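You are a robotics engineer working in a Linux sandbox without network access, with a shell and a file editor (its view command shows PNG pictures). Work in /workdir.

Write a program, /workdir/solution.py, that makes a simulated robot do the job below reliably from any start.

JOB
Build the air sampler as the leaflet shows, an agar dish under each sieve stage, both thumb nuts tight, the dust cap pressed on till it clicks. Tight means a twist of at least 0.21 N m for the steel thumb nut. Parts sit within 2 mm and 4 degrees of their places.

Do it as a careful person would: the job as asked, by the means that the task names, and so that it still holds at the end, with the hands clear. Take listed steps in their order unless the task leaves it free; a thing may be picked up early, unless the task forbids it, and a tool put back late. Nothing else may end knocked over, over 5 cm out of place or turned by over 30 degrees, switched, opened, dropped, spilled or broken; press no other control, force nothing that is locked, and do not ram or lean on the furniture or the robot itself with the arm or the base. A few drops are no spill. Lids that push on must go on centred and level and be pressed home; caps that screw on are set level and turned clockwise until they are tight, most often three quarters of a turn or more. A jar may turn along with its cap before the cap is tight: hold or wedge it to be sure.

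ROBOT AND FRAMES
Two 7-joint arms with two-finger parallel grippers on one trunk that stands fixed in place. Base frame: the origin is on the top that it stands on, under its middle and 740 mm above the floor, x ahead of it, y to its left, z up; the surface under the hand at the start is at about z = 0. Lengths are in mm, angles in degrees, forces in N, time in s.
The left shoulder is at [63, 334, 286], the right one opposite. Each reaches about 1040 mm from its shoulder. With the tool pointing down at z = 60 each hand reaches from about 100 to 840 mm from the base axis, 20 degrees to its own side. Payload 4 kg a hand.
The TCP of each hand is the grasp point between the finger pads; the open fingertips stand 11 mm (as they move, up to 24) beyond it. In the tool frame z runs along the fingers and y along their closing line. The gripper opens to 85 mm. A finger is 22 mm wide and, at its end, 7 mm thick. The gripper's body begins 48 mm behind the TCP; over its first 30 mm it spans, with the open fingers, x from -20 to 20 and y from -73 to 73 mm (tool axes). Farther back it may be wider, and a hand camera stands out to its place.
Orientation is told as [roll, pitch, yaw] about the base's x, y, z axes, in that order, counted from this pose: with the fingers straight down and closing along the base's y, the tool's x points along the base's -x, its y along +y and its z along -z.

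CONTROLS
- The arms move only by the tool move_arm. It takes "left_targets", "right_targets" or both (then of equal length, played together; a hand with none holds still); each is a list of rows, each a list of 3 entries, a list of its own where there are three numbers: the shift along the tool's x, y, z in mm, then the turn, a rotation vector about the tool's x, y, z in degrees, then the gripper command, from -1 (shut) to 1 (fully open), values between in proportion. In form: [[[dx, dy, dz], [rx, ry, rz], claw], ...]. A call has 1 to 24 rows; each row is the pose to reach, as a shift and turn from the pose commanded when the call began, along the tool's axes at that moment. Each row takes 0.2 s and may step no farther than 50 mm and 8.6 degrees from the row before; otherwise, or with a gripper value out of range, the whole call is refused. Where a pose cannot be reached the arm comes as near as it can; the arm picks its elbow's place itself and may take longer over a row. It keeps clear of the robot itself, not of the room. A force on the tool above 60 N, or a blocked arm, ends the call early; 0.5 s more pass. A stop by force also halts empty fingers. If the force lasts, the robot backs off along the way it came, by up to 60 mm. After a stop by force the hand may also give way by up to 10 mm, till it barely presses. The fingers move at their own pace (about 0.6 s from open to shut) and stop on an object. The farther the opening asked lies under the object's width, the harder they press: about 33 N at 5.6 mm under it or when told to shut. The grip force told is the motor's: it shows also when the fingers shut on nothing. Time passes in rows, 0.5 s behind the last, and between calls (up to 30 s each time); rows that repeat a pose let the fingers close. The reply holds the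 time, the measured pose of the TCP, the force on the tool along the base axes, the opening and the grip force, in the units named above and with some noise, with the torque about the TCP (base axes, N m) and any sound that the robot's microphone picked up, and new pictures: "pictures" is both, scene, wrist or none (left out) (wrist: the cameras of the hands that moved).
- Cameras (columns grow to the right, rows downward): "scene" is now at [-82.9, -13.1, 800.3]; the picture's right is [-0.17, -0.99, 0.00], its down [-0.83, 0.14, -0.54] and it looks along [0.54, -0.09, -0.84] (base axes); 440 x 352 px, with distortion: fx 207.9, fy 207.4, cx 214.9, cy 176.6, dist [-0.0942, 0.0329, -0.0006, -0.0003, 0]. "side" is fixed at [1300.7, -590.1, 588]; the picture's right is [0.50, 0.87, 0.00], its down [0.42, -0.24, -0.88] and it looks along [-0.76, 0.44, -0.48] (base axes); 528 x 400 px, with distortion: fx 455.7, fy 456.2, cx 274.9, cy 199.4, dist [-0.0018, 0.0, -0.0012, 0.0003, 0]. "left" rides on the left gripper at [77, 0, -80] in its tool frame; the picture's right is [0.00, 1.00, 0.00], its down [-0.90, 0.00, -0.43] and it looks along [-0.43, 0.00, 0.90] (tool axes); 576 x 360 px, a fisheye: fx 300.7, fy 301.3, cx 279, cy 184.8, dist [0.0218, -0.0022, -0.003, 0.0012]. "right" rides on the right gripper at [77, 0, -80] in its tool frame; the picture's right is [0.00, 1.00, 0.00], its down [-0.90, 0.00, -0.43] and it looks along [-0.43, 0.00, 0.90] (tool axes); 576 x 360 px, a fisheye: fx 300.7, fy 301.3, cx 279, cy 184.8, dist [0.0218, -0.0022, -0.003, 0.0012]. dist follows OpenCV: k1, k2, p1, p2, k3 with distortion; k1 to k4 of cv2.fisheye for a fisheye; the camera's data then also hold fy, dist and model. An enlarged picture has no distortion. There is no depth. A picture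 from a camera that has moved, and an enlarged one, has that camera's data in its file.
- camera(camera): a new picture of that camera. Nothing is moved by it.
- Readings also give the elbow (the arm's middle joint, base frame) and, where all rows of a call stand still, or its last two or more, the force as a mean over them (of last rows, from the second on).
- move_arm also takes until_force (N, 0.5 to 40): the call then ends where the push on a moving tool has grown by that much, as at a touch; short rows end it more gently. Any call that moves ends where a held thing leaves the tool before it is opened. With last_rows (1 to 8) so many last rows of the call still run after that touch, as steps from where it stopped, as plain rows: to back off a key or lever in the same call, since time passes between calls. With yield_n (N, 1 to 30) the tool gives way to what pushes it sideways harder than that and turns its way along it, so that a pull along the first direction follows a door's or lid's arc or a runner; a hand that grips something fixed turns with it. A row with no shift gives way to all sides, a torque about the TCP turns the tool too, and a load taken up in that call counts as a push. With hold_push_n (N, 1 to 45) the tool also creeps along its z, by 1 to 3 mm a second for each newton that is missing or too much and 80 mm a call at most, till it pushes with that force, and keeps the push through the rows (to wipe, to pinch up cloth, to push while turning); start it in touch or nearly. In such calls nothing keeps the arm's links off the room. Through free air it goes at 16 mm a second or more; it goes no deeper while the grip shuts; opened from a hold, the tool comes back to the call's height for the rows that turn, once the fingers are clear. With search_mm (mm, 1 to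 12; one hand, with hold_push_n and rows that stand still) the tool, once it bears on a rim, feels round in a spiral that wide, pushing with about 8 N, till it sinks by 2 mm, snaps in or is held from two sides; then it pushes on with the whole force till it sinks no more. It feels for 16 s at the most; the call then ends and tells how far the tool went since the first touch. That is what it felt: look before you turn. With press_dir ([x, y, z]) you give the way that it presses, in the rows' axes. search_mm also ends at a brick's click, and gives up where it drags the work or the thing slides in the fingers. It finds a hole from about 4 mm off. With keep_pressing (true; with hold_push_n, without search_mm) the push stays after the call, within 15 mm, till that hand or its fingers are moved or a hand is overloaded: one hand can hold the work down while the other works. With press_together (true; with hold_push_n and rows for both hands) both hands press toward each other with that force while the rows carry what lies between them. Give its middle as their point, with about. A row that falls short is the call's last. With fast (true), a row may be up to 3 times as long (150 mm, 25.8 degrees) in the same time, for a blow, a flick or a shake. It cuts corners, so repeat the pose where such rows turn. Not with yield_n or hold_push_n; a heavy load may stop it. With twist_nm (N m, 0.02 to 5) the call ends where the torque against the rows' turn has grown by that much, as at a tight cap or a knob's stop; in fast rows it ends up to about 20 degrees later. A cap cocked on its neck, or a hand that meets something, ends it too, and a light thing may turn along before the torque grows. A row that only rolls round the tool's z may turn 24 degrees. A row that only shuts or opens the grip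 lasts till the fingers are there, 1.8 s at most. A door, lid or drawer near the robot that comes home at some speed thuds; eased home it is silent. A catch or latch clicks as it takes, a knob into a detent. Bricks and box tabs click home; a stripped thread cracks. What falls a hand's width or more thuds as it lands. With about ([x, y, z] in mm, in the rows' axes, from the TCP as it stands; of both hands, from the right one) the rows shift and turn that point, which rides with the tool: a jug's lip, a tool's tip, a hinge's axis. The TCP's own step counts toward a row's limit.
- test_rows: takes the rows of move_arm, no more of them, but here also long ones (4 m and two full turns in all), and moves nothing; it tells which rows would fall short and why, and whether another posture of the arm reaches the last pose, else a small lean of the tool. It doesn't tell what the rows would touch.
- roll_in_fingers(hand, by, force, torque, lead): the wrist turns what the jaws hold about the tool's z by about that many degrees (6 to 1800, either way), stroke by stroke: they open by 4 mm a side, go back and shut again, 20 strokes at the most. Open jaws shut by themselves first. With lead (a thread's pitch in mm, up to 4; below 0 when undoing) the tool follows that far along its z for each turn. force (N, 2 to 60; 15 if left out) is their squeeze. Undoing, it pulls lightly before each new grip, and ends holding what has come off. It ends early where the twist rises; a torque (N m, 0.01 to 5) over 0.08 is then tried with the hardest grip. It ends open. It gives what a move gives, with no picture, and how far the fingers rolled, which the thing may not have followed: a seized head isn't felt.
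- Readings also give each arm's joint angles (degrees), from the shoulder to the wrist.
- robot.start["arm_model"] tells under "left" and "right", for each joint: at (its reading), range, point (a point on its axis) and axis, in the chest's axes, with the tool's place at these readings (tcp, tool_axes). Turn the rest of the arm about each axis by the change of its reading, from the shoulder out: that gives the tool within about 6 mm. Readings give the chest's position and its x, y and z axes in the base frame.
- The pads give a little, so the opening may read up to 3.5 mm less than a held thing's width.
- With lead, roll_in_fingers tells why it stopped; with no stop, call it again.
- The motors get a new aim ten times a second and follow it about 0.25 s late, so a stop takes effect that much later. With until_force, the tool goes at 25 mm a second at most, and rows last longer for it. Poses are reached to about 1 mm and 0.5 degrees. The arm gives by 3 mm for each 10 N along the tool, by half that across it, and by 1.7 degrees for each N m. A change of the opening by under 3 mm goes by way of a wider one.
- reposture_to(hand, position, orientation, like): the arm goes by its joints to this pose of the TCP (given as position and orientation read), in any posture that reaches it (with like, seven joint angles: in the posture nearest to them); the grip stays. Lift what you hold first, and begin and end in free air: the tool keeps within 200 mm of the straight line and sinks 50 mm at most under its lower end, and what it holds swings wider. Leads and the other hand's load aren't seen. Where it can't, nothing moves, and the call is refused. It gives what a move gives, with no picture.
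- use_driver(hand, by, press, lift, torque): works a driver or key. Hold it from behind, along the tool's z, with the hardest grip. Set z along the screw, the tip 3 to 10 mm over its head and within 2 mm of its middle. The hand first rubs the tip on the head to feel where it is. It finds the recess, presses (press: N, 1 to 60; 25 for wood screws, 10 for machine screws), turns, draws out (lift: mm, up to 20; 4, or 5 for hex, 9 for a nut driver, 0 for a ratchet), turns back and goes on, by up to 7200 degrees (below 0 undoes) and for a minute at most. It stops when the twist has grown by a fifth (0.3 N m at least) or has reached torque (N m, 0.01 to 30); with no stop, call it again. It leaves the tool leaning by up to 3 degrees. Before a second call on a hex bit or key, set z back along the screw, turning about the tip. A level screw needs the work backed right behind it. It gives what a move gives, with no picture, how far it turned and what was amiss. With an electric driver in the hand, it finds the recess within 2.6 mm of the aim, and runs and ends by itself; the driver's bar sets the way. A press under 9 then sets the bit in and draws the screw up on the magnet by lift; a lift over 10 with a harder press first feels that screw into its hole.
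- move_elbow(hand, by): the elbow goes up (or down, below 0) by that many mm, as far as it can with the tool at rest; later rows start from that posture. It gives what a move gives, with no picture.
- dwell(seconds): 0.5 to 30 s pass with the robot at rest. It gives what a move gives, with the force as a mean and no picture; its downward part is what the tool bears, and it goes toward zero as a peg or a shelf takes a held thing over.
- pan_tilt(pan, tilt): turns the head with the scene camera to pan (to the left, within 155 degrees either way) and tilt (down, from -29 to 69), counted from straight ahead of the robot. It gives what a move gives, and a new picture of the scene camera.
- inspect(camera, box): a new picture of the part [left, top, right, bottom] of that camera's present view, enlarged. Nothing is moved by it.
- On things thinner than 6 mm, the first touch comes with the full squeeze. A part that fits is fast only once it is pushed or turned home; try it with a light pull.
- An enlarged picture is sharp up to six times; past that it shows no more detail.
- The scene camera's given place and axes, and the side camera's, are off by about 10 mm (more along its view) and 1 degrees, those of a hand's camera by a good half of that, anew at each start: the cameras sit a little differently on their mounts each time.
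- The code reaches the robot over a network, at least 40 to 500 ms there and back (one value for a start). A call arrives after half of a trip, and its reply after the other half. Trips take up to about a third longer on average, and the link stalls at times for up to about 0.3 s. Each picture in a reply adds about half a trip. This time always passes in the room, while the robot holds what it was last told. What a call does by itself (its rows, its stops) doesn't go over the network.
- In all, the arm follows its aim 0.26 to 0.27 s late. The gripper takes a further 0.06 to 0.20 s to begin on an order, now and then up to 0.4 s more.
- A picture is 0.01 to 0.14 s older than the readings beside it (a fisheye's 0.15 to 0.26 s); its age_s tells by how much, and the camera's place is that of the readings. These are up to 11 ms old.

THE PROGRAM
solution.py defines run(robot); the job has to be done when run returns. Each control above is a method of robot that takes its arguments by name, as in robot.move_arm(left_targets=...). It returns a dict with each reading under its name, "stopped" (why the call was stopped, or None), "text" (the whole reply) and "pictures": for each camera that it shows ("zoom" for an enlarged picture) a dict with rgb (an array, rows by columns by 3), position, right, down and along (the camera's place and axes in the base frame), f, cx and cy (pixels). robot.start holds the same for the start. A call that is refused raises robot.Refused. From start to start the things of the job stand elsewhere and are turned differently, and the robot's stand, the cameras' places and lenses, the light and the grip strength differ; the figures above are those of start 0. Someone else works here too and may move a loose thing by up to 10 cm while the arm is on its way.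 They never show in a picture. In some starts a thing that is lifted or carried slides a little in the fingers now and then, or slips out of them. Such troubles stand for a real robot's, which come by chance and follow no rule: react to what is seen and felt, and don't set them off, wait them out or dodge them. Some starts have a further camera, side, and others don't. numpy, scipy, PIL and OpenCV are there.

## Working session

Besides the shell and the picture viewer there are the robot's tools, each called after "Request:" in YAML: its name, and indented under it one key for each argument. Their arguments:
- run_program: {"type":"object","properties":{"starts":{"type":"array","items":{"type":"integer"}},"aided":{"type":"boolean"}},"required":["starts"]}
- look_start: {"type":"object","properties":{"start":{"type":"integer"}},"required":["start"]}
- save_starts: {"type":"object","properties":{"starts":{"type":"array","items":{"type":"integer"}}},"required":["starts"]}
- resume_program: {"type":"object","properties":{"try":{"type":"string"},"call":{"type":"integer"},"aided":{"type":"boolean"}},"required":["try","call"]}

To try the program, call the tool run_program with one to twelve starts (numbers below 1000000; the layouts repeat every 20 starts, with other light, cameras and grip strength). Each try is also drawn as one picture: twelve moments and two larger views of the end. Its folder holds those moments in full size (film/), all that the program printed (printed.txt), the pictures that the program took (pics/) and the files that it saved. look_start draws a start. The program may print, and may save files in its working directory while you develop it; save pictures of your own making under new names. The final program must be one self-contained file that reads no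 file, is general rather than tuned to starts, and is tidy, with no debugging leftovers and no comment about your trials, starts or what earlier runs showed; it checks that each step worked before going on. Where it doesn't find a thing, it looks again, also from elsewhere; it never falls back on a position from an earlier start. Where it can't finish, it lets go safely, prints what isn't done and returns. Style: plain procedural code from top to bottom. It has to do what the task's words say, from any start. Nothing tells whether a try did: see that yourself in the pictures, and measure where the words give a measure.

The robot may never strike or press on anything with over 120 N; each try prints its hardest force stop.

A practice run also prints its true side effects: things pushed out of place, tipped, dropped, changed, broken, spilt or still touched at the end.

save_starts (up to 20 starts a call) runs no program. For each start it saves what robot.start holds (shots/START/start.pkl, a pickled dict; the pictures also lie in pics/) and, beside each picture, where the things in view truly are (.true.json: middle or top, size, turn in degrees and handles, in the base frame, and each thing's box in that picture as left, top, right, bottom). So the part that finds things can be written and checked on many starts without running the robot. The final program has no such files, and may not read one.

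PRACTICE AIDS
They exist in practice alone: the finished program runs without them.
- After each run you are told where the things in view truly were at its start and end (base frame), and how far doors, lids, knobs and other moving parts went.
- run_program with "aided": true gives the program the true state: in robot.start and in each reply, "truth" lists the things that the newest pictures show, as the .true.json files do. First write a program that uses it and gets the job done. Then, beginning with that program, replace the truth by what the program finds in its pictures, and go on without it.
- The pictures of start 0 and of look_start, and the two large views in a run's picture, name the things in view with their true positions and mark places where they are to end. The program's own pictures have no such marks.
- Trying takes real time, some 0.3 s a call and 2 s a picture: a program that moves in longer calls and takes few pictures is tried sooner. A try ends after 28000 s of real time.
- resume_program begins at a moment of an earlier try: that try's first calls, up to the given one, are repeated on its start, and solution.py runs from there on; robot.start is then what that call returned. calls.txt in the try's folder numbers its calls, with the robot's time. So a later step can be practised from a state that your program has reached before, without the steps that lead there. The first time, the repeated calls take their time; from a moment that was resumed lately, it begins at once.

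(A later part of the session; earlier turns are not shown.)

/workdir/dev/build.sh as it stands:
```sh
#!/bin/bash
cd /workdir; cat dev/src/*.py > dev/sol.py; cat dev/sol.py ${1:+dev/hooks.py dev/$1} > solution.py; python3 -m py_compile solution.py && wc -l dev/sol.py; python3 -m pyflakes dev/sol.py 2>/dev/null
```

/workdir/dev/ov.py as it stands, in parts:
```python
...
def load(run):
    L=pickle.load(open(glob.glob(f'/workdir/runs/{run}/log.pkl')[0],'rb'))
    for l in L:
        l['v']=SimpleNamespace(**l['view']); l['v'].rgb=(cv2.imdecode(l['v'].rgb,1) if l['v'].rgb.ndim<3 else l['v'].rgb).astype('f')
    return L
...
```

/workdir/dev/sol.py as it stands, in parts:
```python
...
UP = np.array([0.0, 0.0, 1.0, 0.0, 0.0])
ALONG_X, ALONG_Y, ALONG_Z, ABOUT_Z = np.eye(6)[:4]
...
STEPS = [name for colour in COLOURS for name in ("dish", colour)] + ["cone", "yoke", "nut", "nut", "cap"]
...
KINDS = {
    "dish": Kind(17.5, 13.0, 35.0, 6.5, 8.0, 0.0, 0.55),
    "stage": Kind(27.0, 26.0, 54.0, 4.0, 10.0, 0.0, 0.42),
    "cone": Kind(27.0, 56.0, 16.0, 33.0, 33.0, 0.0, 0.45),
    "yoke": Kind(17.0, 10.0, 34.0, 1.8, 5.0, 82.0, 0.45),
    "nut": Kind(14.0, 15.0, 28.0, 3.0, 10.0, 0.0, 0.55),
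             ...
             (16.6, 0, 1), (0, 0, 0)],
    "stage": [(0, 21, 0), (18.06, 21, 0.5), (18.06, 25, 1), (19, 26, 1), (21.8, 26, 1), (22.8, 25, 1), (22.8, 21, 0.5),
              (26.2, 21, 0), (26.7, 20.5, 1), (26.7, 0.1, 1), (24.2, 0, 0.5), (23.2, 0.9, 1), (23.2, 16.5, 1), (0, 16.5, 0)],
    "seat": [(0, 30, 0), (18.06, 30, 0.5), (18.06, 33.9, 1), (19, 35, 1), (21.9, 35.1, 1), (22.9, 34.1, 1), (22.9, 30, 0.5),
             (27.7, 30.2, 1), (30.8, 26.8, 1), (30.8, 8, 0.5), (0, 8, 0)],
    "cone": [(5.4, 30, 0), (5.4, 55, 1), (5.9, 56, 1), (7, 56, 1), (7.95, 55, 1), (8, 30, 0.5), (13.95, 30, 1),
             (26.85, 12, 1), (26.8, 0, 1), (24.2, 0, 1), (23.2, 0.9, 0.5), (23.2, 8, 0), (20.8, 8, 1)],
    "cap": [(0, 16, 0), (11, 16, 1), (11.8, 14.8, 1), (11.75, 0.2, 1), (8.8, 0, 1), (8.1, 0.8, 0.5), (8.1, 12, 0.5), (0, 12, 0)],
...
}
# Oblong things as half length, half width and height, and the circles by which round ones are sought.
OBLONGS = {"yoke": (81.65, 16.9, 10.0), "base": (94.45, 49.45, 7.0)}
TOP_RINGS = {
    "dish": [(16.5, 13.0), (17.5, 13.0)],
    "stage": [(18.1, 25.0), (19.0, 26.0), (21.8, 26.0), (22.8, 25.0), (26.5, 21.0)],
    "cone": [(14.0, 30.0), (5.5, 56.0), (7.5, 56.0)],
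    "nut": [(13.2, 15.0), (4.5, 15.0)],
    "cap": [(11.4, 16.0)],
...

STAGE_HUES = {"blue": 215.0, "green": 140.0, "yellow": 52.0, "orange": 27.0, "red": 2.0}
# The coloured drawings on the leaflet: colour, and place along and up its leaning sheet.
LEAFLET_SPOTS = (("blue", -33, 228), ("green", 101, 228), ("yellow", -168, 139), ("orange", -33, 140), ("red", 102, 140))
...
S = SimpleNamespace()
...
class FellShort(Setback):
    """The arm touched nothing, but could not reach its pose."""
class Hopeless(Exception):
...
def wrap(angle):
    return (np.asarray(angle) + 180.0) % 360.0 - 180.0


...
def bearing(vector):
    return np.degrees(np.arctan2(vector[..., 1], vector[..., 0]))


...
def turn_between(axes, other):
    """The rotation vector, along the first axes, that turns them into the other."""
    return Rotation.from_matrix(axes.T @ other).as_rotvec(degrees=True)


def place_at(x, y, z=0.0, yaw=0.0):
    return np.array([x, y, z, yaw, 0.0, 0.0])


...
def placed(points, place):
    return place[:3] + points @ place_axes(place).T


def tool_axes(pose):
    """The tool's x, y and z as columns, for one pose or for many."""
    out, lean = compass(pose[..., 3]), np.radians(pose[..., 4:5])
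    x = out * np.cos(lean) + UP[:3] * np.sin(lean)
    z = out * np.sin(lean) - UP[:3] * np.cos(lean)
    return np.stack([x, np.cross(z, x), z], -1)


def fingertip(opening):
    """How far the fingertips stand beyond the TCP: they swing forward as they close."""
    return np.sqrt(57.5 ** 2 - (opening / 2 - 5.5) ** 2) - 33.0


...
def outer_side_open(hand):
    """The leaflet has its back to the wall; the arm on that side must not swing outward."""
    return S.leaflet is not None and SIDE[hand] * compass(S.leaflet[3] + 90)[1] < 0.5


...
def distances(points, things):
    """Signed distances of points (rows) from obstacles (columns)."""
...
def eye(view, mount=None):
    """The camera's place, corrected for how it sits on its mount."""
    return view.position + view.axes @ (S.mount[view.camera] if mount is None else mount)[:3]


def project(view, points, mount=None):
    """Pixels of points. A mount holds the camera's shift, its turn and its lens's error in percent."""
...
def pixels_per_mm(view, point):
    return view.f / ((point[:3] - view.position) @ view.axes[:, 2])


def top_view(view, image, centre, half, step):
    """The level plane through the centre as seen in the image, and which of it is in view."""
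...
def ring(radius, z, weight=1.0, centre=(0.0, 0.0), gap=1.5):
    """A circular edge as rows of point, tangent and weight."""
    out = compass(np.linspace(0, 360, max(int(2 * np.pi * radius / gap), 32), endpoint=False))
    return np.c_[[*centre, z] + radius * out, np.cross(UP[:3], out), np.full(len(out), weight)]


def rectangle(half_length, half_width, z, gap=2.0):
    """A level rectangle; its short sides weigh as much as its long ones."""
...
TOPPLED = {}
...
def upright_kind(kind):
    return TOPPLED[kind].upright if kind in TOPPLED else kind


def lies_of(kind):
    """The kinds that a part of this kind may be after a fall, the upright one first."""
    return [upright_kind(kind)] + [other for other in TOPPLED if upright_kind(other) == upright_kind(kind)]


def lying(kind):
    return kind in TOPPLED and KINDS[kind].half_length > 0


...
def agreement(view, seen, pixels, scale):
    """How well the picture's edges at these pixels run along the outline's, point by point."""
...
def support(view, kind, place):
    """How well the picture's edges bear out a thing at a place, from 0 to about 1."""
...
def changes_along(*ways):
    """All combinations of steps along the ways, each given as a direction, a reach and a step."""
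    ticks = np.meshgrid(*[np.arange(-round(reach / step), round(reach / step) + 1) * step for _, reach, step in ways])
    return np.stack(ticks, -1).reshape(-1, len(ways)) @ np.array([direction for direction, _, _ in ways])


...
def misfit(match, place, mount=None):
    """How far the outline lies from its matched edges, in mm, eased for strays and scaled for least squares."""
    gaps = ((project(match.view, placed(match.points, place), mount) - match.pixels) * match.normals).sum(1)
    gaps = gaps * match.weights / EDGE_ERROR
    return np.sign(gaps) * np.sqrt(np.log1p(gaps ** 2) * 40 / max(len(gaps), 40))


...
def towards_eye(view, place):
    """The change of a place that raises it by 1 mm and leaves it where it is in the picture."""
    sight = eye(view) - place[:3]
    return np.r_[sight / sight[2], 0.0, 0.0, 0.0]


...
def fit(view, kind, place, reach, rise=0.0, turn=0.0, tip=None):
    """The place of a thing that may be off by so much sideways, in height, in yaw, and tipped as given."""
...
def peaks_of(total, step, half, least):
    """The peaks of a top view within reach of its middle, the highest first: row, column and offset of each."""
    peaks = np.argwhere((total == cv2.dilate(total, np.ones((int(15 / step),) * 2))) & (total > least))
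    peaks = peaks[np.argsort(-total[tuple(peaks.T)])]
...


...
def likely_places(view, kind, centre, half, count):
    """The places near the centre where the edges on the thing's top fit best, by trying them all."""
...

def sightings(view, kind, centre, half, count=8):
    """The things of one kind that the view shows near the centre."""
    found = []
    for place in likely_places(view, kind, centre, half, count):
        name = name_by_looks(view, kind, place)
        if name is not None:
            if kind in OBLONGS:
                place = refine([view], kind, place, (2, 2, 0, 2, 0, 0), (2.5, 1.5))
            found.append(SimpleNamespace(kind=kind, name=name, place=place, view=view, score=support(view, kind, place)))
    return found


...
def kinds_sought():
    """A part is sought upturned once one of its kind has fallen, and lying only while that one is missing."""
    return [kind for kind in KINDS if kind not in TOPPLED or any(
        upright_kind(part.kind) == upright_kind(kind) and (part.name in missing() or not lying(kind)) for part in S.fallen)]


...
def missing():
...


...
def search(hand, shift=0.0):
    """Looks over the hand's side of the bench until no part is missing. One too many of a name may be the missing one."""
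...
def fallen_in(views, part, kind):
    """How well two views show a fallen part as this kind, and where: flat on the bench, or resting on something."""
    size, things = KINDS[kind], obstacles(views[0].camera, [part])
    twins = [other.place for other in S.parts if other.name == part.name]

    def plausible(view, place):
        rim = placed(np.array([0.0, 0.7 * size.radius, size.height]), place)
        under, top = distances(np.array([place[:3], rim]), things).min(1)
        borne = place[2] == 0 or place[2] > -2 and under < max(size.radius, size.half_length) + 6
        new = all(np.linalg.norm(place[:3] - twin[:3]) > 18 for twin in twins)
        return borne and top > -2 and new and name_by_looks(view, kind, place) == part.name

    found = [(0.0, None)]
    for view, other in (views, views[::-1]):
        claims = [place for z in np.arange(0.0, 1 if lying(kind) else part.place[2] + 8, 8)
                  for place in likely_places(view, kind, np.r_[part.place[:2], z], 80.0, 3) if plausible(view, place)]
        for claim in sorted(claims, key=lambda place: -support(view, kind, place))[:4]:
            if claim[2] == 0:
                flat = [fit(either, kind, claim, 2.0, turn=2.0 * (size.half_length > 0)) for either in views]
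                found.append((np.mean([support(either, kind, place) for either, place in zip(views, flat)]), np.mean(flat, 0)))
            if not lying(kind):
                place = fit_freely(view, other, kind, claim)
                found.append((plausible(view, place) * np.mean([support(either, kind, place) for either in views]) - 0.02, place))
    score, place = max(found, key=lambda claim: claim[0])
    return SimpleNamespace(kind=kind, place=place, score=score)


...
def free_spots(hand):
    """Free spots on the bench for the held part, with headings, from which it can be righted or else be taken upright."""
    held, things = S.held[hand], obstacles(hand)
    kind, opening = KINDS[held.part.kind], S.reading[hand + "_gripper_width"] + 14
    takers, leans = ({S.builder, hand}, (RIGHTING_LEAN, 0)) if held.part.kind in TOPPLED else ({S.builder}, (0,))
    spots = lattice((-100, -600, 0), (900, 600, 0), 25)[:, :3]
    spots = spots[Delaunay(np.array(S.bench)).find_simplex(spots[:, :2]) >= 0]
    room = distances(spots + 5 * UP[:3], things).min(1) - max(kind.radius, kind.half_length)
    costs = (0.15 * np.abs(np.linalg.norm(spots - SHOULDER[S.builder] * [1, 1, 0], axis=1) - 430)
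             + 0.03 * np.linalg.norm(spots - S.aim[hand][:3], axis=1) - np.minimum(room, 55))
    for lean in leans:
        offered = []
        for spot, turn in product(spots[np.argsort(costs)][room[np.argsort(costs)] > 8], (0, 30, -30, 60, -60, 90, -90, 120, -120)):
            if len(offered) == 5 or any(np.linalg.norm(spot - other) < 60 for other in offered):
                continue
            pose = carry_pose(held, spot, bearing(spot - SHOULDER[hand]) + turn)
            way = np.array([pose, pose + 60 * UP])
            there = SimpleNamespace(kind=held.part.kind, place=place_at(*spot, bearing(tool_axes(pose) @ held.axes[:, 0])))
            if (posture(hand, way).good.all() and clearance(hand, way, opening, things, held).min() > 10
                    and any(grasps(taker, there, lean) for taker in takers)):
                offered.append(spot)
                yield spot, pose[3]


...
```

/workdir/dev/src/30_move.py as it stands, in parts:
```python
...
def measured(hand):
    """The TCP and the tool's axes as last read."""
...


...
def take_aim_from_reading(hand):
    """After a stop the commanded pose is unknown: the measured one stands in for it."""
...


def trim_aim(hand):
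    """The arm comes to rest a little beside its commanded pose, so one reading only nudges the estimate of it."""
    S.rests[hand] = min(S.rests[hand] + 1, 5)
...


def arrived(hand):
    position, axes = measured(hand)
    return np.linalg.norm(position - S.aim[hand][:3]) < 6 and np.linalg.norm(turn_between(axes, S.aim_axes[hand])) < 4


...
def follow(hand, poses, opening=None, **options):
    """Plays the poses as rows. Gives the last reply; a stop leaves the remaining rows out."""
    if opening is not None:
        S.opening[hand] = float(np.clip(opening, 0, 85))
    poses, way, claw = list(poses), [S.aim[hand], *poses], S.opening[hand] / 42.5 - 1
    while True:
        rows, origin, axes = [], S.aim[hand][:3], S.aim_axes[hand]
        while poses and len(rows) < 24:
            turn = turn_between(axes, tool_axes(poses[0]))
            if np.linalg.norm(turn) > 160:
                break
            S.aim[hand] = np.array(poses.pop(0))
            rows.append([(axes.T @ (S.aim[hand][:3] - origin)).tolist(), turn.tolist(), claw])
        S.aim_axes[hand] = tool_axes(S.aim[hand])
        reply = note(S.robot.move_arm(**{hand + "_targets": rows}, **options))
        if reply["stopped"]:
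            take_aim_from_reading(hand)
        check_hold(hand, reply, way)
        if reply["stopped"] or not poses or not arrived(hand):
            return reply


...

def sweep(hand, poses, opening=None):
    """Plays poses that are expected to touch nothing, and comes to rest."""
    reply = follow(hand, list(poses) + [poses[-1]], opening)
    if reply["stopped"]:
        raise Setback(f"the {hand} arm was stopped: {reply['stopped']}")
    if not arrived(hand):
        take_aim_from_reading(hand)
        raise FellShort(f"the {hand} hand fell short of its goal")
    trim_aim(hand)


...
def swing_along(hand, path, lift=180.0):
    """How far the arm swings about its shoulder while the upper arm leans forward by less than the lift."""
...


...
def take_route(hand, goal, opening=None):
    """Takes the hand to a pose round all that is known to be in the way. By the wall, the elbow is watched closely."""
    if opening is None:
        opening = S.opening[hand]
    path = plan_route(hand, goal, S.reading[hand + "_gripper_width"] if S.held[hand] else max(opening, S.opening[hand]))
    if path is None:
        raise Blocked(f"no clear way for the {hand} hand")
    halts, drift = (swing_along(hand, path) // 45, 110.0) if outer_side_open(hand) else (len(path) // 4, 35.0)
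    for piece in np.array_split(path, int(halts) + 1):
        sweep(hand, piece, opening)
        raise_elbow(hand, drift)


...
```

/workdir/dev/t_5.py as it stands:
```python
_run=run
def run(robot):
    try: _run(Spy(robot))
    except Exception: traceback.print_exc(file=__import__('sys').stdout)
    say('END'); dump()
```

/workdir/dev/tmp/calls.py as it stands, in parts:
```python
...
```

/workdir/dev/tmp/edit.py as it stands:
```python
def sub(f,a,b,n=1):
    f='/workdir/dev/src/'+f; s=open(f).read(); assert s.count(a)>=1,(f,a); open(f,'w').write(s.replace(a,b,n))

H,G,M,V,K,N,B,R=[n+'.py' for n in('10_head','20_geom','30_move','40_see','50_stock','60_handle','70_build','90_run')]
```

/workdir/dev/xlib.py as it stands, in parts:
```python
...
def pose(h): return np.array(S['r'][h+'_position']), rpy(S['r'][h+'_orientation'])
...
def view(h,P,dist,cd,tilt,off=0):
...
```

```bash
cd /workdir/dev; python3 tmp/calls.py 041_start187 287 293 j | cut -c1-250; python3 tmp/calls.py 041_start187 397 402 j | cut -c1-250;  python3 tmp/calls.py 041_start198 399 407 j | cut -c1-250; python3 tmp/calls.py 041_start205 316 322 j | cut -c1-250; grep -A14 "cone has slipped" ../runs/041_start205/printed.txt | cut -c1-190
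```

```text
287 move_ l (5, array([ -0.1,  -0. , -38. ]), array([0., 0., 0.]), 0.6)   [325.5, 0.2, 64.6] [-0.1, -0.1, 128.6] F [-0.5, 0.3, 0.8] 68.2 [40.5, 36.3, -15.2, 109.1, 15.2, 36.5, -13.8]
288 move_ l (13, array([  -5.8,  -22. , -357.1]), array([-0.1,  0. , -3. ]), 0.6)   [339.7, 18.9, 420.0] [0.3, 0.2, 131.6] F [0.9, -0.2, -0.4] 68.2 [33.9, 15.7, -20.1, 68.4, 5.1, 96.6, -4.2]
289 move_ l (12, array([-246.1, -380.2,   -0.7]), array([  0.1,   0. , -65.4]), 0.6)   [453.7, 454.9, 418.1] [0.3, -0.3, -162.8] F [-0.4, 0.1, -0.8] 68.2 [-12.3, 13.9, 8.0, 70.0, -2.2, 96.5, 2.6]
290 move_ l (17, array([-169.3, -154.2,   -1.8]), array([  0.2,   0.4, -32.8]), 0.6)   [253.8, 552.1, 418.9] [0.0, 0.2, -130.0] F [0.3, 0.1, -0.9] 68.2 [-29.1, -3.4, 18.6, 89.2, 1.1, 93.9, -2.3]
291 move_ l (6, array([-4.7, -5.7, -1.1]), array([-0. , -0.2,  0. ]), 0.6)   [245.7, 552.1, 420.8] [0.0, 0.2, -130.0] F [0.2, -0.2, 0.4] 68.2 [-29.4, -4.2, 19.0, 89.5, 1.3, 94.3, -1.5]
292 move_ r (12, array([  40.7, -262.7,    0.9]), array([ -0.2,  -0.1, -38.8]), 1.0)   [469.8, -410.9, 421.2] [-0.1, 0.0, 168.6] F [-0.5, -0.9, 0.2] 85.4 [-2.5, 14.5, 12.6, 68.9, -3.2, 97.0, 3.0]
293 move_ r (12, array([-225.1, -372.6,    1.3]), array([ -0. ,  -0. , -62.7]), 1.0)   [322.0, -3.1, 416.9] [-0.1, -0.1, -128.6] F [0.3, -0.9, 1.0] 85.4 [40.5, 15.6, -15.3, 68.6, 4.0, 96.4, -3.4]
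397 move_ r (5, array([  0.,   0., -38.]), array([0., 0., 0.]), 0.59)   [184.5, 48.7, 177.9] [-0.1, 0.0, -130.0] F [-0.3, 0.4, 0.1] 68.0 [59.5, 21.8, -16.1, 106.4, 7.3, 52.7, -28.9]
399 move_ r (13, array([  46.5,   99.9, -242.5]), array([-0. ,  0. , 15.2]), 0.59)   [287.8, 23.6, 420.6] [0.2, 0.0, -145.3] F [-0.1, 0.2, -0.6] 68.0 [49.0, 15.5, -11.8, 67.8, 3.3, 97.0, -25.3]
400 move_ r (13, array([-126.6,  484.8,    0.8]), array([ 0.1, -0. , 73.1]), 0.59)   [468.0, -448.6, 417.4] [-0.1, 0.1, 141.9] F [0.3, -0.5, 0.2] 68.0 [-3.6, 15.4, 18.5, 68.7, -4.9, 96.5, -17.1]
401 move_ r (17, array([-110.5,  218.2,   -3.2]), array([-0.1, -0.1, 11.9]), 0.59)   [243.6, -552.1, 423.7] [-0.1, 0.1, 129.9] F [0.2, 0.3, 0.5] 68.0 [-18.7, -4.9, 28.7, 89.3, 2.3, 94.9, -2.5]
402 move_ l (24, array([-31.9, 181.2, 247.5]), array([-0.1, -0.1, 30. ]), 1.0)   [366.0, 412.4, 172.4] [-0.1, 0.1, -160.0] F [1.0, -0.9, 0.5] 84.9 [-13.7, 12.0, 1.7, 121.3, -0.4, 46.6, -4.3]
399 move_ l (5, array([  0.2,   0. , -38. ]), array([0., 0., 0.]), -0.0)   [187.3, 14.5, 248.4] [0.1, -0.2, 1.5] F [1.1, -0.6, 0.0] 42.5 [38.4, 10.9, -34.7, 108.1, 7.2, 63.1, 102.6]
400 move_ l (17, array([-260.6,  139.4, -172. ]), array([  0.1,   0.1, -44.3]), -0.0)   [440.4, 160.7, 424.8] [0.1, 0.2, 45.8] F [0.7, -1.1, 0.7] 42.5 [10.1, 15.7, -19.8, 67.4, 5.1, 97.9, 105.6]
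401 move_ l (16, array([-260.6,  421.9,    1. ]), array([  0.2,  -0.1, -84.7]), -0.0)   [319.3, 641.6, 418.7] [-0.1, -0.2, 130.7] F [0.3, -0.2, 1.0] 42.5 [-40.8, 12.5, 12.8, 71.9, -2.6, 95.8, 102.4]
402 move_ l (16, array([ 19.5, 114.9,  -0.4]), array([ -0.1,   0. , -99.4]), -0.0)   [244.5, 551.2, 420.4] [0.0, 0.3, -129.7] F [0.3, 0.1, 0.2] 42.5 [-33.6, -4.3, 15.2, 89.7, 1.1, 94.2, -1.4]
403 move_ r (13, array([127.6, -65.2, 220.5]), array([ 0.1,  0.5, -8.9]), 1.0)   [376.0, -607.3, 201.7] [0.2, 0.4, 138.7] F [-0.6, -0.5, -0.5] 85.2 [-20.4, 22.3, 28.7, 101.7, -12.1, 58.6, 12.2]
404 move_ r (13, array([-263.5, -413.2,   -2.2]), array([  3. ,   3.5, -69. ]), 1.0)   [450.8, -127.5, 200.4] [0.2, 4.3, -152.0] F [0.2, -0.7, -0.3] 85.2 [29.7, 21.1, 3.2, 101.5, -1.3, 53.1, 2.0]
405 move_ r (13, array([-232.2, -414. ,  -18. ]), array([  6.9,   3.3, -62.8]), 1.0)   [50.8, 133.7, 206.8] [0.0, 8.0, -89.0] F [-0.6, -0.7, 0.5] 85.2 [75.7, 23.0, -21.2, 99.6, 11.2, 51.3, -10.2]
406 move_ r (13, array([ 39. , -31.6,  70.9]), array([  6.8,   0. , -48.5]), 1.0)   [19.8, 181.3, 137.3] [0.1, 7.9, -39.9] F [-0.1, -1.2, -0.5] 85.2 [71.3, 38.1, -31.4, 92.8, 17.8, 48.9, 32.9]
407 move_ r  {'by': 17.268116768711252}  [19.9, 181.3, 137.6] [0.1, 7.9, -39.9] F [0.0, -1.1, 0.8] 85.2 [82.3, 34.8, -13.3, 93.3, 2.5, 47.2, 45.6]
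316 move_ r (13, array([-0.2,  0.2, 23.9]), array([-0., -0., -0.]), -1.0) {'until_': 3.0} stopped in row 10 (right hand) [524.6, -300.7, 36.3] [-0.2, 0.1, -86.4] F [0.0, -0.2, 0.1] 53.3 [-1.9, 42.3, -8.1, 101.7, 9.0, 36.8, 82.3]
317 move_ r (3, array([0., 0., 0.]), array([-0.2,  0. , -0. ]), 0.58)   [524.5, -300.7, 36.3] [0.3, 0.0, -86.4] F [0.9, 0.3, 0.0] 67.2 [-1.9, 42.1, -8.0, 102.2, 9.1, 36.0, 82.1]
318 move_ r (5, array([  0.1,  -0. , -38. ]), array([0., 0., 0.]), 0.58)   [524.5, -300.3, 74.6] [0.3, 0.0, -86.4] F [0.1, 1.1, 0.4] 67.2 [-2.6, 38.0, -9.2, 100.9, 8.5, 41.4, 82.6]
319 move_ r (24, array([103.2, 118.1, -22.3]), array([-66. ,  14.5, 141.8]), 1.0)   [633.7, -188.2, 97.2] [-0.4, 50.1, 118.5] F [-0.3, 0.3, 0.3] 85.0 [69.4, 77.9, 75.0, 79.3, -25.6, 55.1, -75.8]
320 move_ r (6, array([-36.6, 103.8, -43.4]), array([-20.4,   8. ,  14.8]), 1.0)   [517.1, -190.4, 95.4] [-0.5, 58.1, 93.2] F [0.3, -0.1, 0.0] 85.0 [73.4, 85.3, 79.4, 74.1, -23.7, 82.4, -96.0]
321 move_ r  {'by': 166.85148978999996}  [517.2, -190.8, 95.7] [-0.5, 58.1, 93.2] F [1.0, -0.6, 0.3] 85.0 [49.5, 62.7, 14.4, 72.9, 31.9, 85.0, -139.6]
the cone has slipped out of the fingers
#286 t597 CHECKPOINT RECOVER
   #287 TRUTH NEW inlet cone [541.0, -156.0, 18.0] tilt 114
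#294 t611 FALLEN cone guess [483. -24. 203.] cone found [506.78  77.12  15.7    0.    14.71   2.29] score 0.21 margin -0.24 true- [  34.22 -233.12  -25.7   114.  ]
#294 t611 FALLEN cone guess [483. -24. 203.] lying cone found None score 0.0 margin -0.35 true- None
#300 t631 FALLEN cone guess [483. -24. 203.] cone found [477.24  43.88  38.21   0.    17.42  14.72] score 0.07 margin -0.38 true- [  63.76 -199.88  -48.21  114.  ]
#300 t631 FALLEN cone guess [483. -24. 203.] lying cone found None score 0.0 margin -0.35 true- None
#302 t640 stock right [483. -24.] 150 14 missing ['cone']
#304 t645 stock right [483. -24.] 290 14 missing ['cone']
#306 t652 stock right [360. -90.] 290 15 missing []
#307 t658 APPROACH cone lying cone right [ 535. -174.   36.  437.    0.] open 70 skew 0  merit 22.5
#308 t658 locate cone True [ 535.87 -174.91    0.    257.36] sup 0.45 true- [  5.13  18.91  -9.04 114.  ]
#310 t660 locate cone True [ 535.9  -174.71    0.    257.09] sup 0.45 true- [  5.1   18.71  -9.04 114.  ]
#311 t662 settle err [ 1.    0.31  1.14  0.01 -0.3 ]
   #312 t666.0 move_arm {'until_force': 7.0} stop:  p [535.1, -175.7, 36.2] F [0.2, -0.1, -0.2] T [-0.03, -0.04, 0.0] w 70.4 
```

```bash
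cd /workdir/dev/tmp; cat > e5.py <<'EOF'
from edit import *
sub(M,'''def arrived(hand):
    position, axes = measured(hand)
    return np.linalg.norm(position - S.aim[hand][:3]) < 6 and np.linalg.norm(turn_between(axes, S.aim_axes[hand])) < 4
''','''def arrived(hand, passing):
    """Whether the hand is at its commanded pose. At a passing halt it has not come to rest there yet."""
    position, axes = measured(hand)
    return (np.linalg.norm(position - S.aim[hand][:3]) < (15 if passing else 6)
            and np.linalg.norm(turn_between(axes, S.aim_axes[hand])) < 4)
''')
sub(M,'''or not poses or not arrived(hand):''','''or not poses or not arrived(hand, passing=True):''')
sub(M,'''def sweep(hand, poses, opening=None):
    """Plays poses that are expected to touch nothing, and comes to rest."""''','''def sweep(hand, poses, opening=None, passing=False):
    """Plays poses that are expected to touch nothing."""''')
sub(M,'''    if not arrived(hand):
        take_aim_from_reading(hand)
        raise FellShort(f"the {hand} hand fell short of its goal")
    trim_aim(hand)
''','''    if not arrived(hand, passing):
        take_aim_from_reading(hand)
        raise FellShort(f"the {hand} hand fell short of its goal")
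    if not passing:
        trim_aim(hand)
''')
sub(M,'''    halts, drift = (swing_along(hand, path) // 45, 110.0) if outer_side_open(hand) else (len(path) // 4, 35.0)
    for piece in np.array_split(path, int(halts) + 1):
        sweep(hand, piece, opening)
''','''    rows, drift = (20, 110.0) if outer_side_open(hand) else (4, 35.0)
    halts = max(len(path) // rows, int(swing_along(hand, path) // 45))
    for index, piece in enumerate(np.array_split(path, halts + 1)):
        sweep(hand, piece, opening, passing=index < halts)
''')
EOF
python3 e5.py; cd ..; ./build.sh t_5.py; grep -n "arrived" src/*.py;  awk 'length>130{print FILENAME": "FNR": "$0}' src/*.py; python3 - <<'EOF'
import glob,re,numpy as np
for b in('039','041'):
    E=[];L=[]
    for f in glob.glob(f'/workdir/runs/{b}_*/printed.txt'):
        for l in open(f):
            m=re.search(r'settle err \[(.*)\]',l)
            if m: E.append([float(x) for x in m.group(1).split()])
    E=np.array(E); print(b,len(E),np.percentile(np.hypot(E[:,0],E[:,1]),[50,90,99,100]),np.percentile(np.abs(E[:,2]),[50,90,99,100]))
EOF
grep -c search_mm ../runs/039_*/printed.txt ../runs/041_*/printed.txt | tr '\n' ' '; grep -E "(lowered|thread|pressed) False" ../runs/039_*/printed.txt ../runs/041_*/printed.txt
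```

```text
2026 dev/sol.py
src/30_move.py:35:def arrived(hand, passing):
src/30_move.py:87:        if reply["stopped"] or not poses or not arrived(hand, passing=True):
src/30_move.py:112:    if not arrived(hand, passing):
src/20_geom.py: 229:         near = things[distances(np.vstack([pose[:3] - 70 * axes[:, 2], arm.wrist[i], points[-3], points[-1]]), things).min(0) < 175]
src/40_see.py: 119:     return cv2.resize(cv2.fillPoly(np.zeros((6000, 3300), np.uint8), [corners + 5], 255), (330, 600), interpolation=cv2.INTER_AREA)
src/40_see.py: 224:     return np.average(agreement(view, seen, seen.pixels + slack * seen.normals, scale).max(0), weights=seen.weights) * np.sqrt(seen.share)
src/40_see.py: 309:         ways = [(ALONG_X, max(share * reach, 3 * step), coarseness * step), (ALONG_Y, max(share * reach, 3 * step), coarseness * step)]
src/40_see.py: 366:     places = [fit(view, kind, place, 2.0, turn=6.0) for place in sorted(places, key=lambda place: -support(coarse, kind, place))[:4]]
src/40_see.py: 394:                 np.add.at(kernel, (cells[level, 1], cells[level, 0]), (wave(doubled) * outline[:, 6])[level] / outline[:, 6].sum())
src/60_handle.py: 224:         for spot, turn in product(spots[np.argsort(costs)][room[np.argsort(costs)] > 8], (0, 30, -30, 60, -60, 90, -90, 120, -120)):
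039 454 [0.47397255 0.97328731 1.17117543 1.32003788] [0.33  0.917 1.73  3.67 ]
041 482 [0.47402527 1.02561191 1.26975275 1.69849934] [0.37   1.02   1.7133 2.49  ]
../runs/039_start156/printed.txt:0 ../runs/039_start161/printed.txt:1 ../runs/039_start180/printed.txt:0 ../runs/039_start181/printed.txt:0 ../runs/039_start182/printed.txt:0 ../runs/039_start183/printed.txt:0 ../runs/039_start184/printed.txt:1 ../runs/039_start185/printed.txt:0 ../runs/039_start186/printed.txt:1 ../runs/039_start187/printed.txt:0 ../runs/039_start188/printed.txt:0 ../runs/039_start189/printed.txt:0 ../runs/041_start187/printed.txt:0 ../runs/041_start190/printed.txt:0 ../runs/041_start191/printed.txt:0 ../runs/041_start192/printed.txt:1 ../runs/041_start193/printed.txt:0 ../runs/041_start194/printed.txt:0 ../runs/041_start195/printed.txt:1 ../runs/041_start196/printed.txt:1 ../runs/041_start197/printed.txt:0 ../runs/041_start198/printed.txt:0 ../runs/041_start199/printed.txt:0 ../runs/041_start205/printed.txt:0 
```

```bash
cd /workdir/dev; awk 'length>120{print FILENAME": "FNR": "$0}' src/*.py | sed 's#src/##'
```

```text
10_head.py: 62:               (26.2, 21, 0), (26.7, 20.5, 1), (26.7, 0.1, 1), (24.2, 0, 0.5), (23.2, 0.9, 1), (23.2, 16.5, 1), (0, 16.5, 0)],
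10_head.py: 63:     "seat": [(0, 30, 0), (18.06, 30, 0.5), (18.06, 33.9, 1), (19, 35, 1), (21.9, 35.1, 1), (22.9, 34.1, 1), (22.9, 30, 0.5),
10_head.py: 67:     "cap": [(0, 16, 0), (11, 16, 1), (11.8, 14.8, 1), (11.75, 0.2, 1), (8.8, 0, 1), (8.1, 0.8, 0.5), (8.1, 12, 0.5), (0, 12, 0)],
10_head.py: 68:     "nut": [(4.4, 14.7, 1), (5, 14.8, 1), (12.96, 14.9, 1), (13.85, 14, 0), (13.85, 5, 0), (12.96, 3.9, 1), (8.3, 3.9, 0),
10_head.py: 87: LEAFLET_SPOTS = (("blue", -33, 228), ("green", 101, 228), ("yellow", -168, 139), ("orange", -33, 140), ("red", 102, 140))
20_geom.py: 229:         near = things[distances(np.vstack([pose[:3] - 70 * axes[:, 2], arm.wrist[i], points[-3], points[-1]]), things).min(0) < 175]
30_move.py: 156:     heights = [floor] + [z for z in (110, 150, 200, 240, 280, 330, 390) if abs(z - floor) > 15 and z > min(start[2], end[2])]
30_move.py: 178:     """The best route with ample room, else a tight one in shorter rows, else None. Near its ends it may have less room."""
40_see.py: 119:     return cv2.resize(cv2.fillPoly(np.zeros((6000, 3300), np.uint8), [corners + 5], 255), (330, 600), interpolation=cv2.INTER_AREA)
40_see.py: 129:     TOPPLED[kind] = SimpleNamespace(upright=upright, righted=righted, axes=axes, origin=origin, front=corners[:, 0].max())
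40_see.py: 162:     return ((np.abs(rays[..., 0]) < 13) & (beside > -1) & (beside < 18) & (rays[..., 2] < fingertip(view.opening) + 1)).any(0)
40_see.py: 174:                 ends = lie.origin + np.array([radius * out + z * UP[:3], next_radius * out + next_z * UP[:3]]) @ lie.axes.T
40_see.py: 224:     return np.average(agreement(view, seen, seen.pixels + slack * seen.normals, scale).max(0), weights=seen.weights) * np.sqrt(seen.share)
40_see.py: 234:     slopes = np.array([project(view, placed(seen.points, place + step)) - seen.pixels for step in np.eye(6)], np.float32)
40_see.py: 235:     scores = [agreement(view, seen, seen.pixels + np.tensordot(batch, slopes, 1), pixels_per_mm(view, place)) @ seen.weights
40_see.py: 263:     shift = offsets[best + 1] + 0.5 * (offsets[1] - offsets[0]) * (after - before) / np.maximum(2 * middle - before - after, 1e-6)
40_see.py: 286:             return np.concatenate([misfit(match, place) for match in matches] + [(values - expected[free]) / spread[free]])
40_see.py: 309:         ways = [(ALONG_X, max(share * reach, 3 * step), coarseness * step), (ALONG_Y, max(share * reach, 3 * step), coarseness * step)]
40_see.py: 364:     changes = changes_along(*[(way, 0.7 * max(radius, KINDS[kind].half_length), radius / 20) for way in (ALONG_X, ALONG_Y)])
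40_see.py: 366:     places = [fit(view, kind, place, 2.0, turn=6.0) for place in sorted(places, key=lambda place: -support(coarse, kind, place))[:4]]
40_see.py: 375:     outline = rectangle(*OBLONGS[kind], 1.0) if oblong else np.vstack([ring(*circle, gap=0.5) for circle in TOP_RINGS[kind]])
40_see.py: 394:                 np.add.at(kernel, (cells[level, 1], cells[level, 0]), (wave(doubled) * outline[:, 6])[level] / outline[:, 6].sum())
40_see.py: 398:     return [place_at(*(centre[:3] + offset), yaws[best[i, j]]) for i, j, offset in peaks_of(total, step, half, 0.1)[:count]]
40_see.py: 439:     radius, z = {"stage": (20.7, 26), "dish": (11, 10), "cone": (22, 20), "yoke": (13, 10), "nut": (9, 15), "cap": (8, 16)}[kind]
40_see.py: 467:             found.append(SimpleNamespace(kind=kind, name=name, place=place, view=view, score=support(view, kind, place)))
40_see.py: 480:         image, seen = top_view(view, np.dstack([ink, paper]).astype(np.float32), UP[:3] * up * np.sin(slope), half, step)
50_stock.py: 49:         upright_kind(part.kind) == upright_kind(kind) and (part.name in missing() or not lying(kind)) for part in S.fallen)]
50_stock.py: 55:     claims = [seen for kind in kinds_sought() for seen in sightings(view, kind, centre, half, 3 if kind == "yoke" else 7)
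50_stock.py: 109:     return [part.name for part in S.parts + [held.part for held in S.held.values() if held]].count(name) - STEPS.count(name)
50_stock.py: 146:         changes = changes_along((ALONG_X, 7, 1), (ALONG_Y, 7, 1), (towards_eye(view, place), 24, 3), (ABOUT_Z, 1.5, 0.75))
50_stock.py: 222:     """Looks over the hand's side of the bench until no part is missing. One too many of a name may be the missing one."""
50_stock.py: 276:                 found.append((np.mean([support(either, kind, place) for either, place in zip(views, flat)]), np.mean(flat, 0)))
50_stock.py: 279:                 found.append((plausible(view, place) * np.mean([support(either, kind, place) for either in views]) - 0.02, place))
60_handle.py: 57:     return sum(other.hand == grasp.hand and other.pose[4] == grasp.pose[4] and abs(wrap(other.pose[3] - grasp.pose[3])) < 28
60_handle.py: 62:     """Grasps by preference: one that rights a toppled part, upright by the building hand, else leaning as little as may be."""
60_handle.py: 170:     """Measures how the part sits between the fingers. It is taken to have slid or tipped only if that fits clearly better."""
60_handle.py: 213:     """Free spots on the bench for the held part, with headings, from which it can be righted or else be taken upright."""
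60_handle.py: 224:         for spot, turn in product(spots[np.argsort(costs)][room[np.argsort(costs)] > 8], (0, 30, -30, 60, -60, 90, -90, 120, -120)):
60_handle.py: 229:             there = SimpleNamespace(kind=held.part.kind, place=place_at(*spot, bearing(tool_axes(pose) @ held.axes[:, 0])))
70_build.py: 158:     """Takes a part to its place. One that is toppled, or that the building hand cannot take squarely, is first put right."""
```

```bash
cd /workdir/dev/tmp; cp ../sol.py before_wrap.py; cat > e6.py <<'EOF'
from edit import *
s=open('/workdir/dev/src/'+H).read()
a=s.index('    "stage": [(0, 21, 0)'); b=s.index('    "cone": [(5.4, 30, 0)')
s=s[:a]+'''    "stage": [(0, 21, 0), (18.06, 21, 0.5), (18.06, 25, 1), (19, 26, 1), (21.8, 26, 1), (22.8, 25, 1), (22.8, 21, 0.5),
              (26.2, 21, 0), (26.7, 20.5, 1), (26.7, 0.1, 1), (24.2, 0, 0.5), (23.2, 0.9, 1), (23.2, 16.5, 1),
              (0, 16.5, 0)],
    "seat": [(0, 30, 0), (18.06, 30, 0.5), (18.06, 33.9, 1), (19, 35, 1), (21.9, 35.1, 1), (22.9, 34.1, 1),
             (22.9, 30, 0.5), (27.7, 30.2, 1), (30.8, 26.8, 1), (30.8, 8, 0.5), (0, 8, 0)],
'''+s[b:]
a=s.index('    "cap": [(0, 16, 0)'); b=s.index('}\n# Oblong')
s=s[:a]+'''    "cap": [(0, 16, 0), (11, 16, 1), (11.8, 14.8, 1), (11.75, 0.2, 1), (8.8, 0, 1), (8.1, 0.8, 0.5), (8.1, 12, 0.5),
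            (0, 12, 0)],
    "nut": [(4.4, 14.7, 1), (5, 14.8, 1), (12.96, 14.9, 1), (13.85, 14, 0), (13.85, 5, 0), (12.96, 3.9, 1),
            (8.3, 3.9, 0), (8.3, 0, 1), (5.1, 0, 1), (4.45, 1.1, 1)],
'''+s[b:]
open('/workdir/dev/src/'+H,'w').write(s)
sub(H,'''("yellow", -168, 139), ("orange"''','''("yellow", -168, 139),
                 ("orange"''')
sub(H,'''
STAGE_HUES =''','''
# The circle on each kind of part, as radius and height, on which its colour is read.
FACES = {"stage": (20.7, 26), "dish": (11, 10), "cone": (22, 20), "yoke": (13, 10), "nut": (9, 15), "cap": (8, 16)}
STAGE_HUES =''')
sub(V,'''{"stage": (20.7, 26), "dish": (11, 10), "cone": (22, 20), "yoke": (13, 10), "nut": (9, 15), "cap": (8, 16)}[kind]''','FACES[kind]')
sub(G,'''        near = things[distances(np.vstack([pose[:3] - 70 * axes[:, 2], arm.wrist[i], points[-3], points[-1]]), things).min(0) < 175]
''','''        spine = np.vstack([pose[:3] - 70 * axes[:, 2], arm.wrist[i], points[-3], points[-1]])
        near = things[distances(spine, things).min(0) < 175]
''')
sub(M,'''280, 330, 390) if abs(z''','''280, 330, 390)
                         if abs(z''')
sub(M,'''else a tight one in shorter rows, else None. Near its ends it may have less room."""''','''else a tight one in shorter rows, else None. Its ends may have less room."""''')
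sub(V,'''    return cv2.resize(cv2.fillPoly(np.zeros((6000, 3300), np.uint8), [corners + 5], 255), (330, 600), interpolation=cv2.INTER_AREA)''',
'''    fine = cv2.fillPoly(np.zeros((6000, 3300), np.uint8), [corners + 5], 255)
    return cv2.resize(fine, (330, 600), interpolation=cv2.INTER_AREA)''')
sub(V,'''axes=axes, origin=origin, front=''','''axes=axes, origin=origin,
                                    front=''')
sub(V,'''    return ((np.abs(rays[..., 0]) < 13) & (beside > -1) & (beside < 18) & (rays[..., 2] < fingertip(view.opening) + 1)).any(0)''',
'''    return ((np.abs(rays[..., 0]) < 13) & (beside > -1) & (beside < 18)
            & (rays[..., 2] < fingertip(view.opening) + 1)).any(0)''')
sub(V,'''                ends = lie.origin + np.array([radius * out + z * UP[:3], next_radius * out + next_z * UP[:3]]) @ lie.axes.T
''','''                ends = np.array([radius * out + z * UP[:3], next_radius * out + next_z * UP[:3]])
                ends = lie.origin + ends @ lie.axes.T
''')
sub(V,'''    return np.average(agreement(view, seen, seen.pixels + slack * seen.normals, scale).max(0), weights=seen.weights) * np.sqrt(seen.share)''',
'''    agreed = agreement(view, seen, seen.pixels + slack * seen.normals, scale).max(0)
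    return np.average(agreed, weights=seen.weights) * np.sqrt(seen.share)''')
sub(V,'''    slopes = np.array([project(view, placed(seen.points, place + step)) - seen.pixels for step in np.eye(6)], np.float32)
    scores = [agreement(view, seen, seen.pixels + np.tensordot(batch, slopes, 1), pixels_per_mm(view, place)) @ seen.weights
''','''    slopes = np.float32([project(view, placed(seen.points, place + step)) - seen.pixels for step in np.eye(6)])
    scale = pixels_per_mm(view, place)
    scores = [agreement(view, seen, seen.pixels + np.tensordot(batch, slopes, 1), scale) @ seen.weights
''')
sub(V,'''    shift = offsets[best + 1] + 0.5 * (offsets[1] - offsets[0]) * (after - before) / np.maximum(2 * middle - before - after, 1e-6)
''','''    sharpness = np.maximum(2 * middle - before - after, 1e-6)
    shift = offsets[best + 1] + 0.5 * (offsets[1] - offsets[0]) * (after - before) / sharpness
''')
sub(V,'''            return np.concatenate([misfit(match, place) for match in matches] + [(values - expected[free]) / spread[free]])''',
'''            gaps = [misfit(match, place) for match in matches]
            return np.concatenate(gaps + [(values - expected[free]) / spread[free]])''')
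sub(V,'''        ways = [(ALONG_X, max(share * reach, 3 * step), coarseness * step), (ALONG_Y, max(share * reach, 3 * step), coarseness * step)]''',
'''        ways = [(way, max(share * reach, 3 * step), coarseness * step) for way in (ALONG_X, ALONG_Y)]''')
sub(V,'''    changes = changes_along(*[(way, 0.7 * max(radius, KINDS[kind].half_length), radius / 20) for way in (ALONG_X, ALONG_Y)])
''','''    reach = 0.7 * max(radius, KINDS[kind].half_length)
    changes = changes_along((ALONG_X, reach, radius / 20), (ALONG_Y, reach, radius / 20))
''')
sub(V,'''    places = [fit(view, kind, place, 2.0, turn=6.0) for place in sorted(places, key=lambda place: -support(coarse, kind, place))[:4]]
''','''    places.sort(key=lambda place: -support(coarse, kind, place))
    places = [fit(view, kind, place, 2.0, turn=6.0) for place in places[:4]]
''')
sub(V,'''    outline = rectangle(*OBLONGS[kind], 1.0) if oblong else np.vstack([ring(*circle, gap=0.5) for circle in TOP_RINGS[kind]])
    step = max(1.5, half / 150) if oblong else max(0.5, half / 320)
''','''    if oblong:
        outline, step = rectangle(*OBLONGS[kind], 1.0), max(1.5, half / 150)
    else:
        outline, step = np.vstack([ring(*circle, gap=0.5) for circle in TOP_RINGS[kind]]), max(0.5, half / 320)
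''')
sub(V,'''                np.add.at(kernel, (cells[level, 1], cells[level, 0]), (wave(doubled) * outline[:, 6])[level] / outline[:, 6].sum())
''','''                weights = wave(doubled) * outline[:, 6] / outline[:, 6].sum()
                np.add.at(kernel, (cells[level, 1], cells[level, 0]), weights[level])
''')
sub(V,'''    return [place_at(*(centre[:3] + offset), yaws[best[i, j]]) for i, j, offset in peaks_of(total, step, half, 0.1)[:count]]''',
'''    peaks = peaks_of(total, step, half, 0.1)[:count]
    return [place_at(*(centre[:3] + offset), yaws[best[i, j]]) for i, j, offset in peaks]''')
sub(V,'''place=place, view=view, score=''','''place=place, score=''')
sub(V,'''        image, seen = top_view(view, np.dstack([ink, paper]).astype(np.float32), UP[:3] * up * np.sin(slope), half, step)''',
'''        image, seen = top_view(view, np.float32(np.dstack([ink, paper])), UP[:3] * up * np.sin(slope), half, step)''')
sub(K,'''    return [kind for kind in KINDS if kind not in TOPPLED or any(
        upright_kind(part.kind) == upright_kind(kind) and (part.name in missing() or not lying(kind)) for part in S.fallen)]''',
'''    toppled = [kind for part in S.fallen for kind in lies_of(part.kind) if part.name in missing() or not lying(kind)]
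    return [kind for kind in KINDS if kind not in TOPPLED or kind in toppled]''')
sub(K,'''    claims = [seen for kind in kinds_sought() for seen in sightings(view, kind, centre, half, 3 if kind == "yoke" else 7)
''','''    claims = [seen for kind in kinds_sought() for seen in sightings(view, kind, centre, half)
''')
sub(V,'''def sightings(view, kind, centre, half, count=8):''','''def sightings(view, kind, centre, half):''')
sub(V,'''    for place in likely_places(view, kind, centre, half, count):
        name =''','''    for place in likely_places(view, kind, centre, half, 3 if kind in OBLONGS else 7):
        name =''')
sub(K,'''    return [part.name for part in S.parts + [held.part for held in S.held.values() if held]].count(name) - STEPS.count(name)''',
'''    parts = S.parts + [held.part for held in S.held.values() if held]
    return [part.name for part in parts].count(name) - STEPS.count(name)''')
sub(K,'''        changes = changes_along((ALONG_X, 7, 1), (ALONG_Y, 7, 1), (towards_eye(view, place), 24, 3), (ABOUT_Z, 1.5, 0.75))''',
'''        nearer = towards_eye(view, place)
        changes = changes_along((ALONG_X, 7, 1), (ALONG_Y, 7, 1), (nearer, 24, 3), (ABOUT_Z, 1.5, 0.75))''')
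sub(K,'''until no part is missing. One too many of a name may be the missing one."""''','''until no part is missing. A surplus part may be the missing one."""''')
sub(K,'''                found.append((np.mean([support(either, kind, place) for either, place in zip(views, flat)]), np.mean(flat, 0)))
''','''                score = np.mean([support(either, kind, place) for either, place in zip(views, flat)])
                found.append((score, np.mean(flat, 0)))
''')
sub(K,'''                found.append((plausible(view, place) * np.mean([support(either, kind, place) for either in views]) - 0.02, place))
''','''                score = np.mean([support(either, kind, place) for either in views])
                found.append((plausible(view, place) * score - 0.02, place))
''')
sub(N,'''other.pose[4] == grasp.pose[4] and abs(wrap(other.pose[3] - grasp.pose[3])) < 28
''','''other.pose[4] == grasp.pose[4]
               and abs(wrap(other.pose[3] - grasp.pose[3])) < 28
''')
sub(N,'''upright by the building hand, else leaning as little as may be."""''','''upright by the building hand, else the least leaning."""''')
sub(N,'''It is taken to have slid or tipped only if that fits clearly better."""''','''It counts as slid or tipped only if that fits clearly better."""''')
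sub(N,'''with headings, from which it can be righted or else be taken upright."""''','''with headings, where it can be righted or else be taken upright."""''')
sub(N,'''    for lean in leans:
        offered = []
        for spot, turn in product(spots[np.argsort(costs)][room[np.argsort(costs)] > 8], (0, 30, -30, 60, -60, 90, -90, 120, -120)):''',
'''    spots = [spots[i] for i in np.argsort(costs) if room[i] > 8]
    for lean in leans:
        offered = []
        for spot, turn in product(spots, (0, 30, -30, 60, -60, 90, -90, 120, -120)):''')
sub(N,'''            way = np.array([pose, pose + 60 * UP])
            there = SimpleNamespace(kind=held.part.kind, place=place_at(*spot, bearing(tool_axes(pose) @ held.axes[:, 0])))
''','''            way, yaw = np.array([pose, pose + 60 * UP]), bearing(tool_axes(pose) @ held.axes[:, 0])
            there = SimpleNamespace(kind=held.part.kind, place=place_at(*spot, yaw))
''')
sub(B,'''One that is toppled, or that the building hand cannot take squarely, is first put right."""''','''One that is toppled, or awkward for the building hand, is first put right."""''')
EOF
python3 e6.py; cd ..; ./build.sh t_5.py; awk 'length>120{print FILENAME": "FNR": "$0}' src/*.py; grep -n "\.view" src/*.py; python3 - <<'EOF'
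import ast,re
s=open('/workdir/dev/sol.py').read(); t=ast.parse(s)
names=[n.name for n in t.body if isinstance(n,(ast.FunctionDef,ast.ClassDef))]+[x.id for n in t.body if isinstance(n,ast.Assign) for x in ast.walk(n.targets[0]) if isinstance(x,ast.Name)]
print('unused',[n for n in names if len(re.findall(r'\b'+n+r'\b',s))<2])
for f in ast.walk(t):
    if isinstance(f,ast.FunctionDef):
        used={x.id for x in ast.walk(f) if isinstance(x,ast.Name) and isinstance(x.ctx,ast.Load)}
        st={x.id for x in ast.walk(f) if isinstance(x,ast.Name) and isinstance(x.ctx,ast.Store)}|{a.arg for a in f.args.args}
        if st-used-{'_'}: print(f.name,st-used-{'_'})
EOF
```

```text
2053 dev/sol.py
src/40_see.py:255:    seen.view, normals = view, seen.normals
src/40_see.py:278:    gaps = ((project(match.view, placed(match.points, place), mount) - match.pixels) * match.normals).sum(1)
unused []
start_thread {'seat'}
```

```bash
cd /workdir/dev/tmp; cat > w4.py <<'EOF'
import pickle,glob,sys,numpy as np
from scipy.spatial import ConvexHull
from scipy.spatial.transform import Rotation
np.set_printoptions(suppress=True,linewidth=220,precision=0)
for d in sorted(glob.glob(f'/workdir/runs/{sys.argv[1]}*')):
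    C=pickle.load(open(d+'/calls.pkl','rb')); f=max(glob.glob(d+'/cp_*.pkl'),key=lambda f:int(f.split('_')[-1][:-4]))
    eq=ConvexHull(np.array(pickle.load(open(f,'rb'))[0]['bench'])).equations; out=[]; zs=[]
    for (k0,_,_,p),(k,name,a,o) in zip(C,C[1:]):
        if name!='move_arm': continue
        h='left' if 'left_targets' in a else 'right'; rows=a[h+'_targets']
        if rows[-1][2]>-0.99 or p.get(h+'_gripper_width',0)<10: continue
        ax=Rotation.from_euler('xyz',p[h+'_orientation'],degrees=True).as_matrix()@np.diag([-1,1,-1.])
        P=np.array(p[h+'_position'])+np.array([r[0] for r in rows])@ax.T
        ov=(P[:,:2]@eq[:,:2].T+eq[:,2]).max(1)
        if ov.max()>15: out.append((k,int(ov.max()),P[ov.argmax()].round().astype(int).tolist()))
        if P[:,2].max()>290: zs.append((k,int(P[:,2].max())))
    print(d[-12:],out,'high',zs)
EOF
python3 w4.py 039; python3 w4.py 041
```

```text
039_start156 [] high []
039_start161 [(242, 43, [411, 216, 60]), (297, 23, [390, 230, 110])] high []
039_start180 [(432, 75, [664, -457, 110])] high []
039_start181 [(234, 43, [407, 215, 60])] high [(287, 389)]
039_start182 [] high []
039_start183 [] high []
039_start184 [] high []
039_start185 [(187, 23, [-22, -186, 281]), (188, 15, [225, -307, 279]), (236, 55, [182, -333, 150]), (237, 99, [175, -377, 150])] high []
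039_start186 [] high []
039_start187 [] high []
039_start188 [] high [(520, 329)]
039_start189 [(374, 33, [227, -302, 223])] high []
041_start187 [(326, 98, [381, 516, 62]), (327, 145, [515, 336, 63]), (328, 102, [478, 165, 63]), (410, 41, [413, 269, 109]), (411, 20, [397, 138, 109])] high []
041_start190 [(355, 35, [651, 61, 24]), (356, 34, [651, 61, 29]), (357, 27, [631, 63, 55])] high [(314, 389)]
041_start191 [] high []
041_start192 [] high []
041_start193 [(244, 268, [558, -469, 54]), (245, 309, [649, -343, 55]), (247, 85, [451, -50, 57]), (398, 22, [320, -387, 110]), (399, 21, [357, -305, 110])] high []
041_start194 [(293, 54, [784, -363, 110])] high []
041_start195 [] high []
041_start196 [] high []
041_start197 [] high [(143, 389)]
041_start198 [(277, 43, [416, 197, 199]), (278, 33, [414, 101, 203]), (373, 118, [480, 323, 280]), (374, 72, [448, 173, 280])] high []
041_start199 [] high [(188, 331)]
041_start205 [(193, 34, [-37, -189, 241]), (225, 55, [182, -332, 150]), (226, 95, [175, -372, 149]), (227, 99, [174, -376, 151])] high []
```

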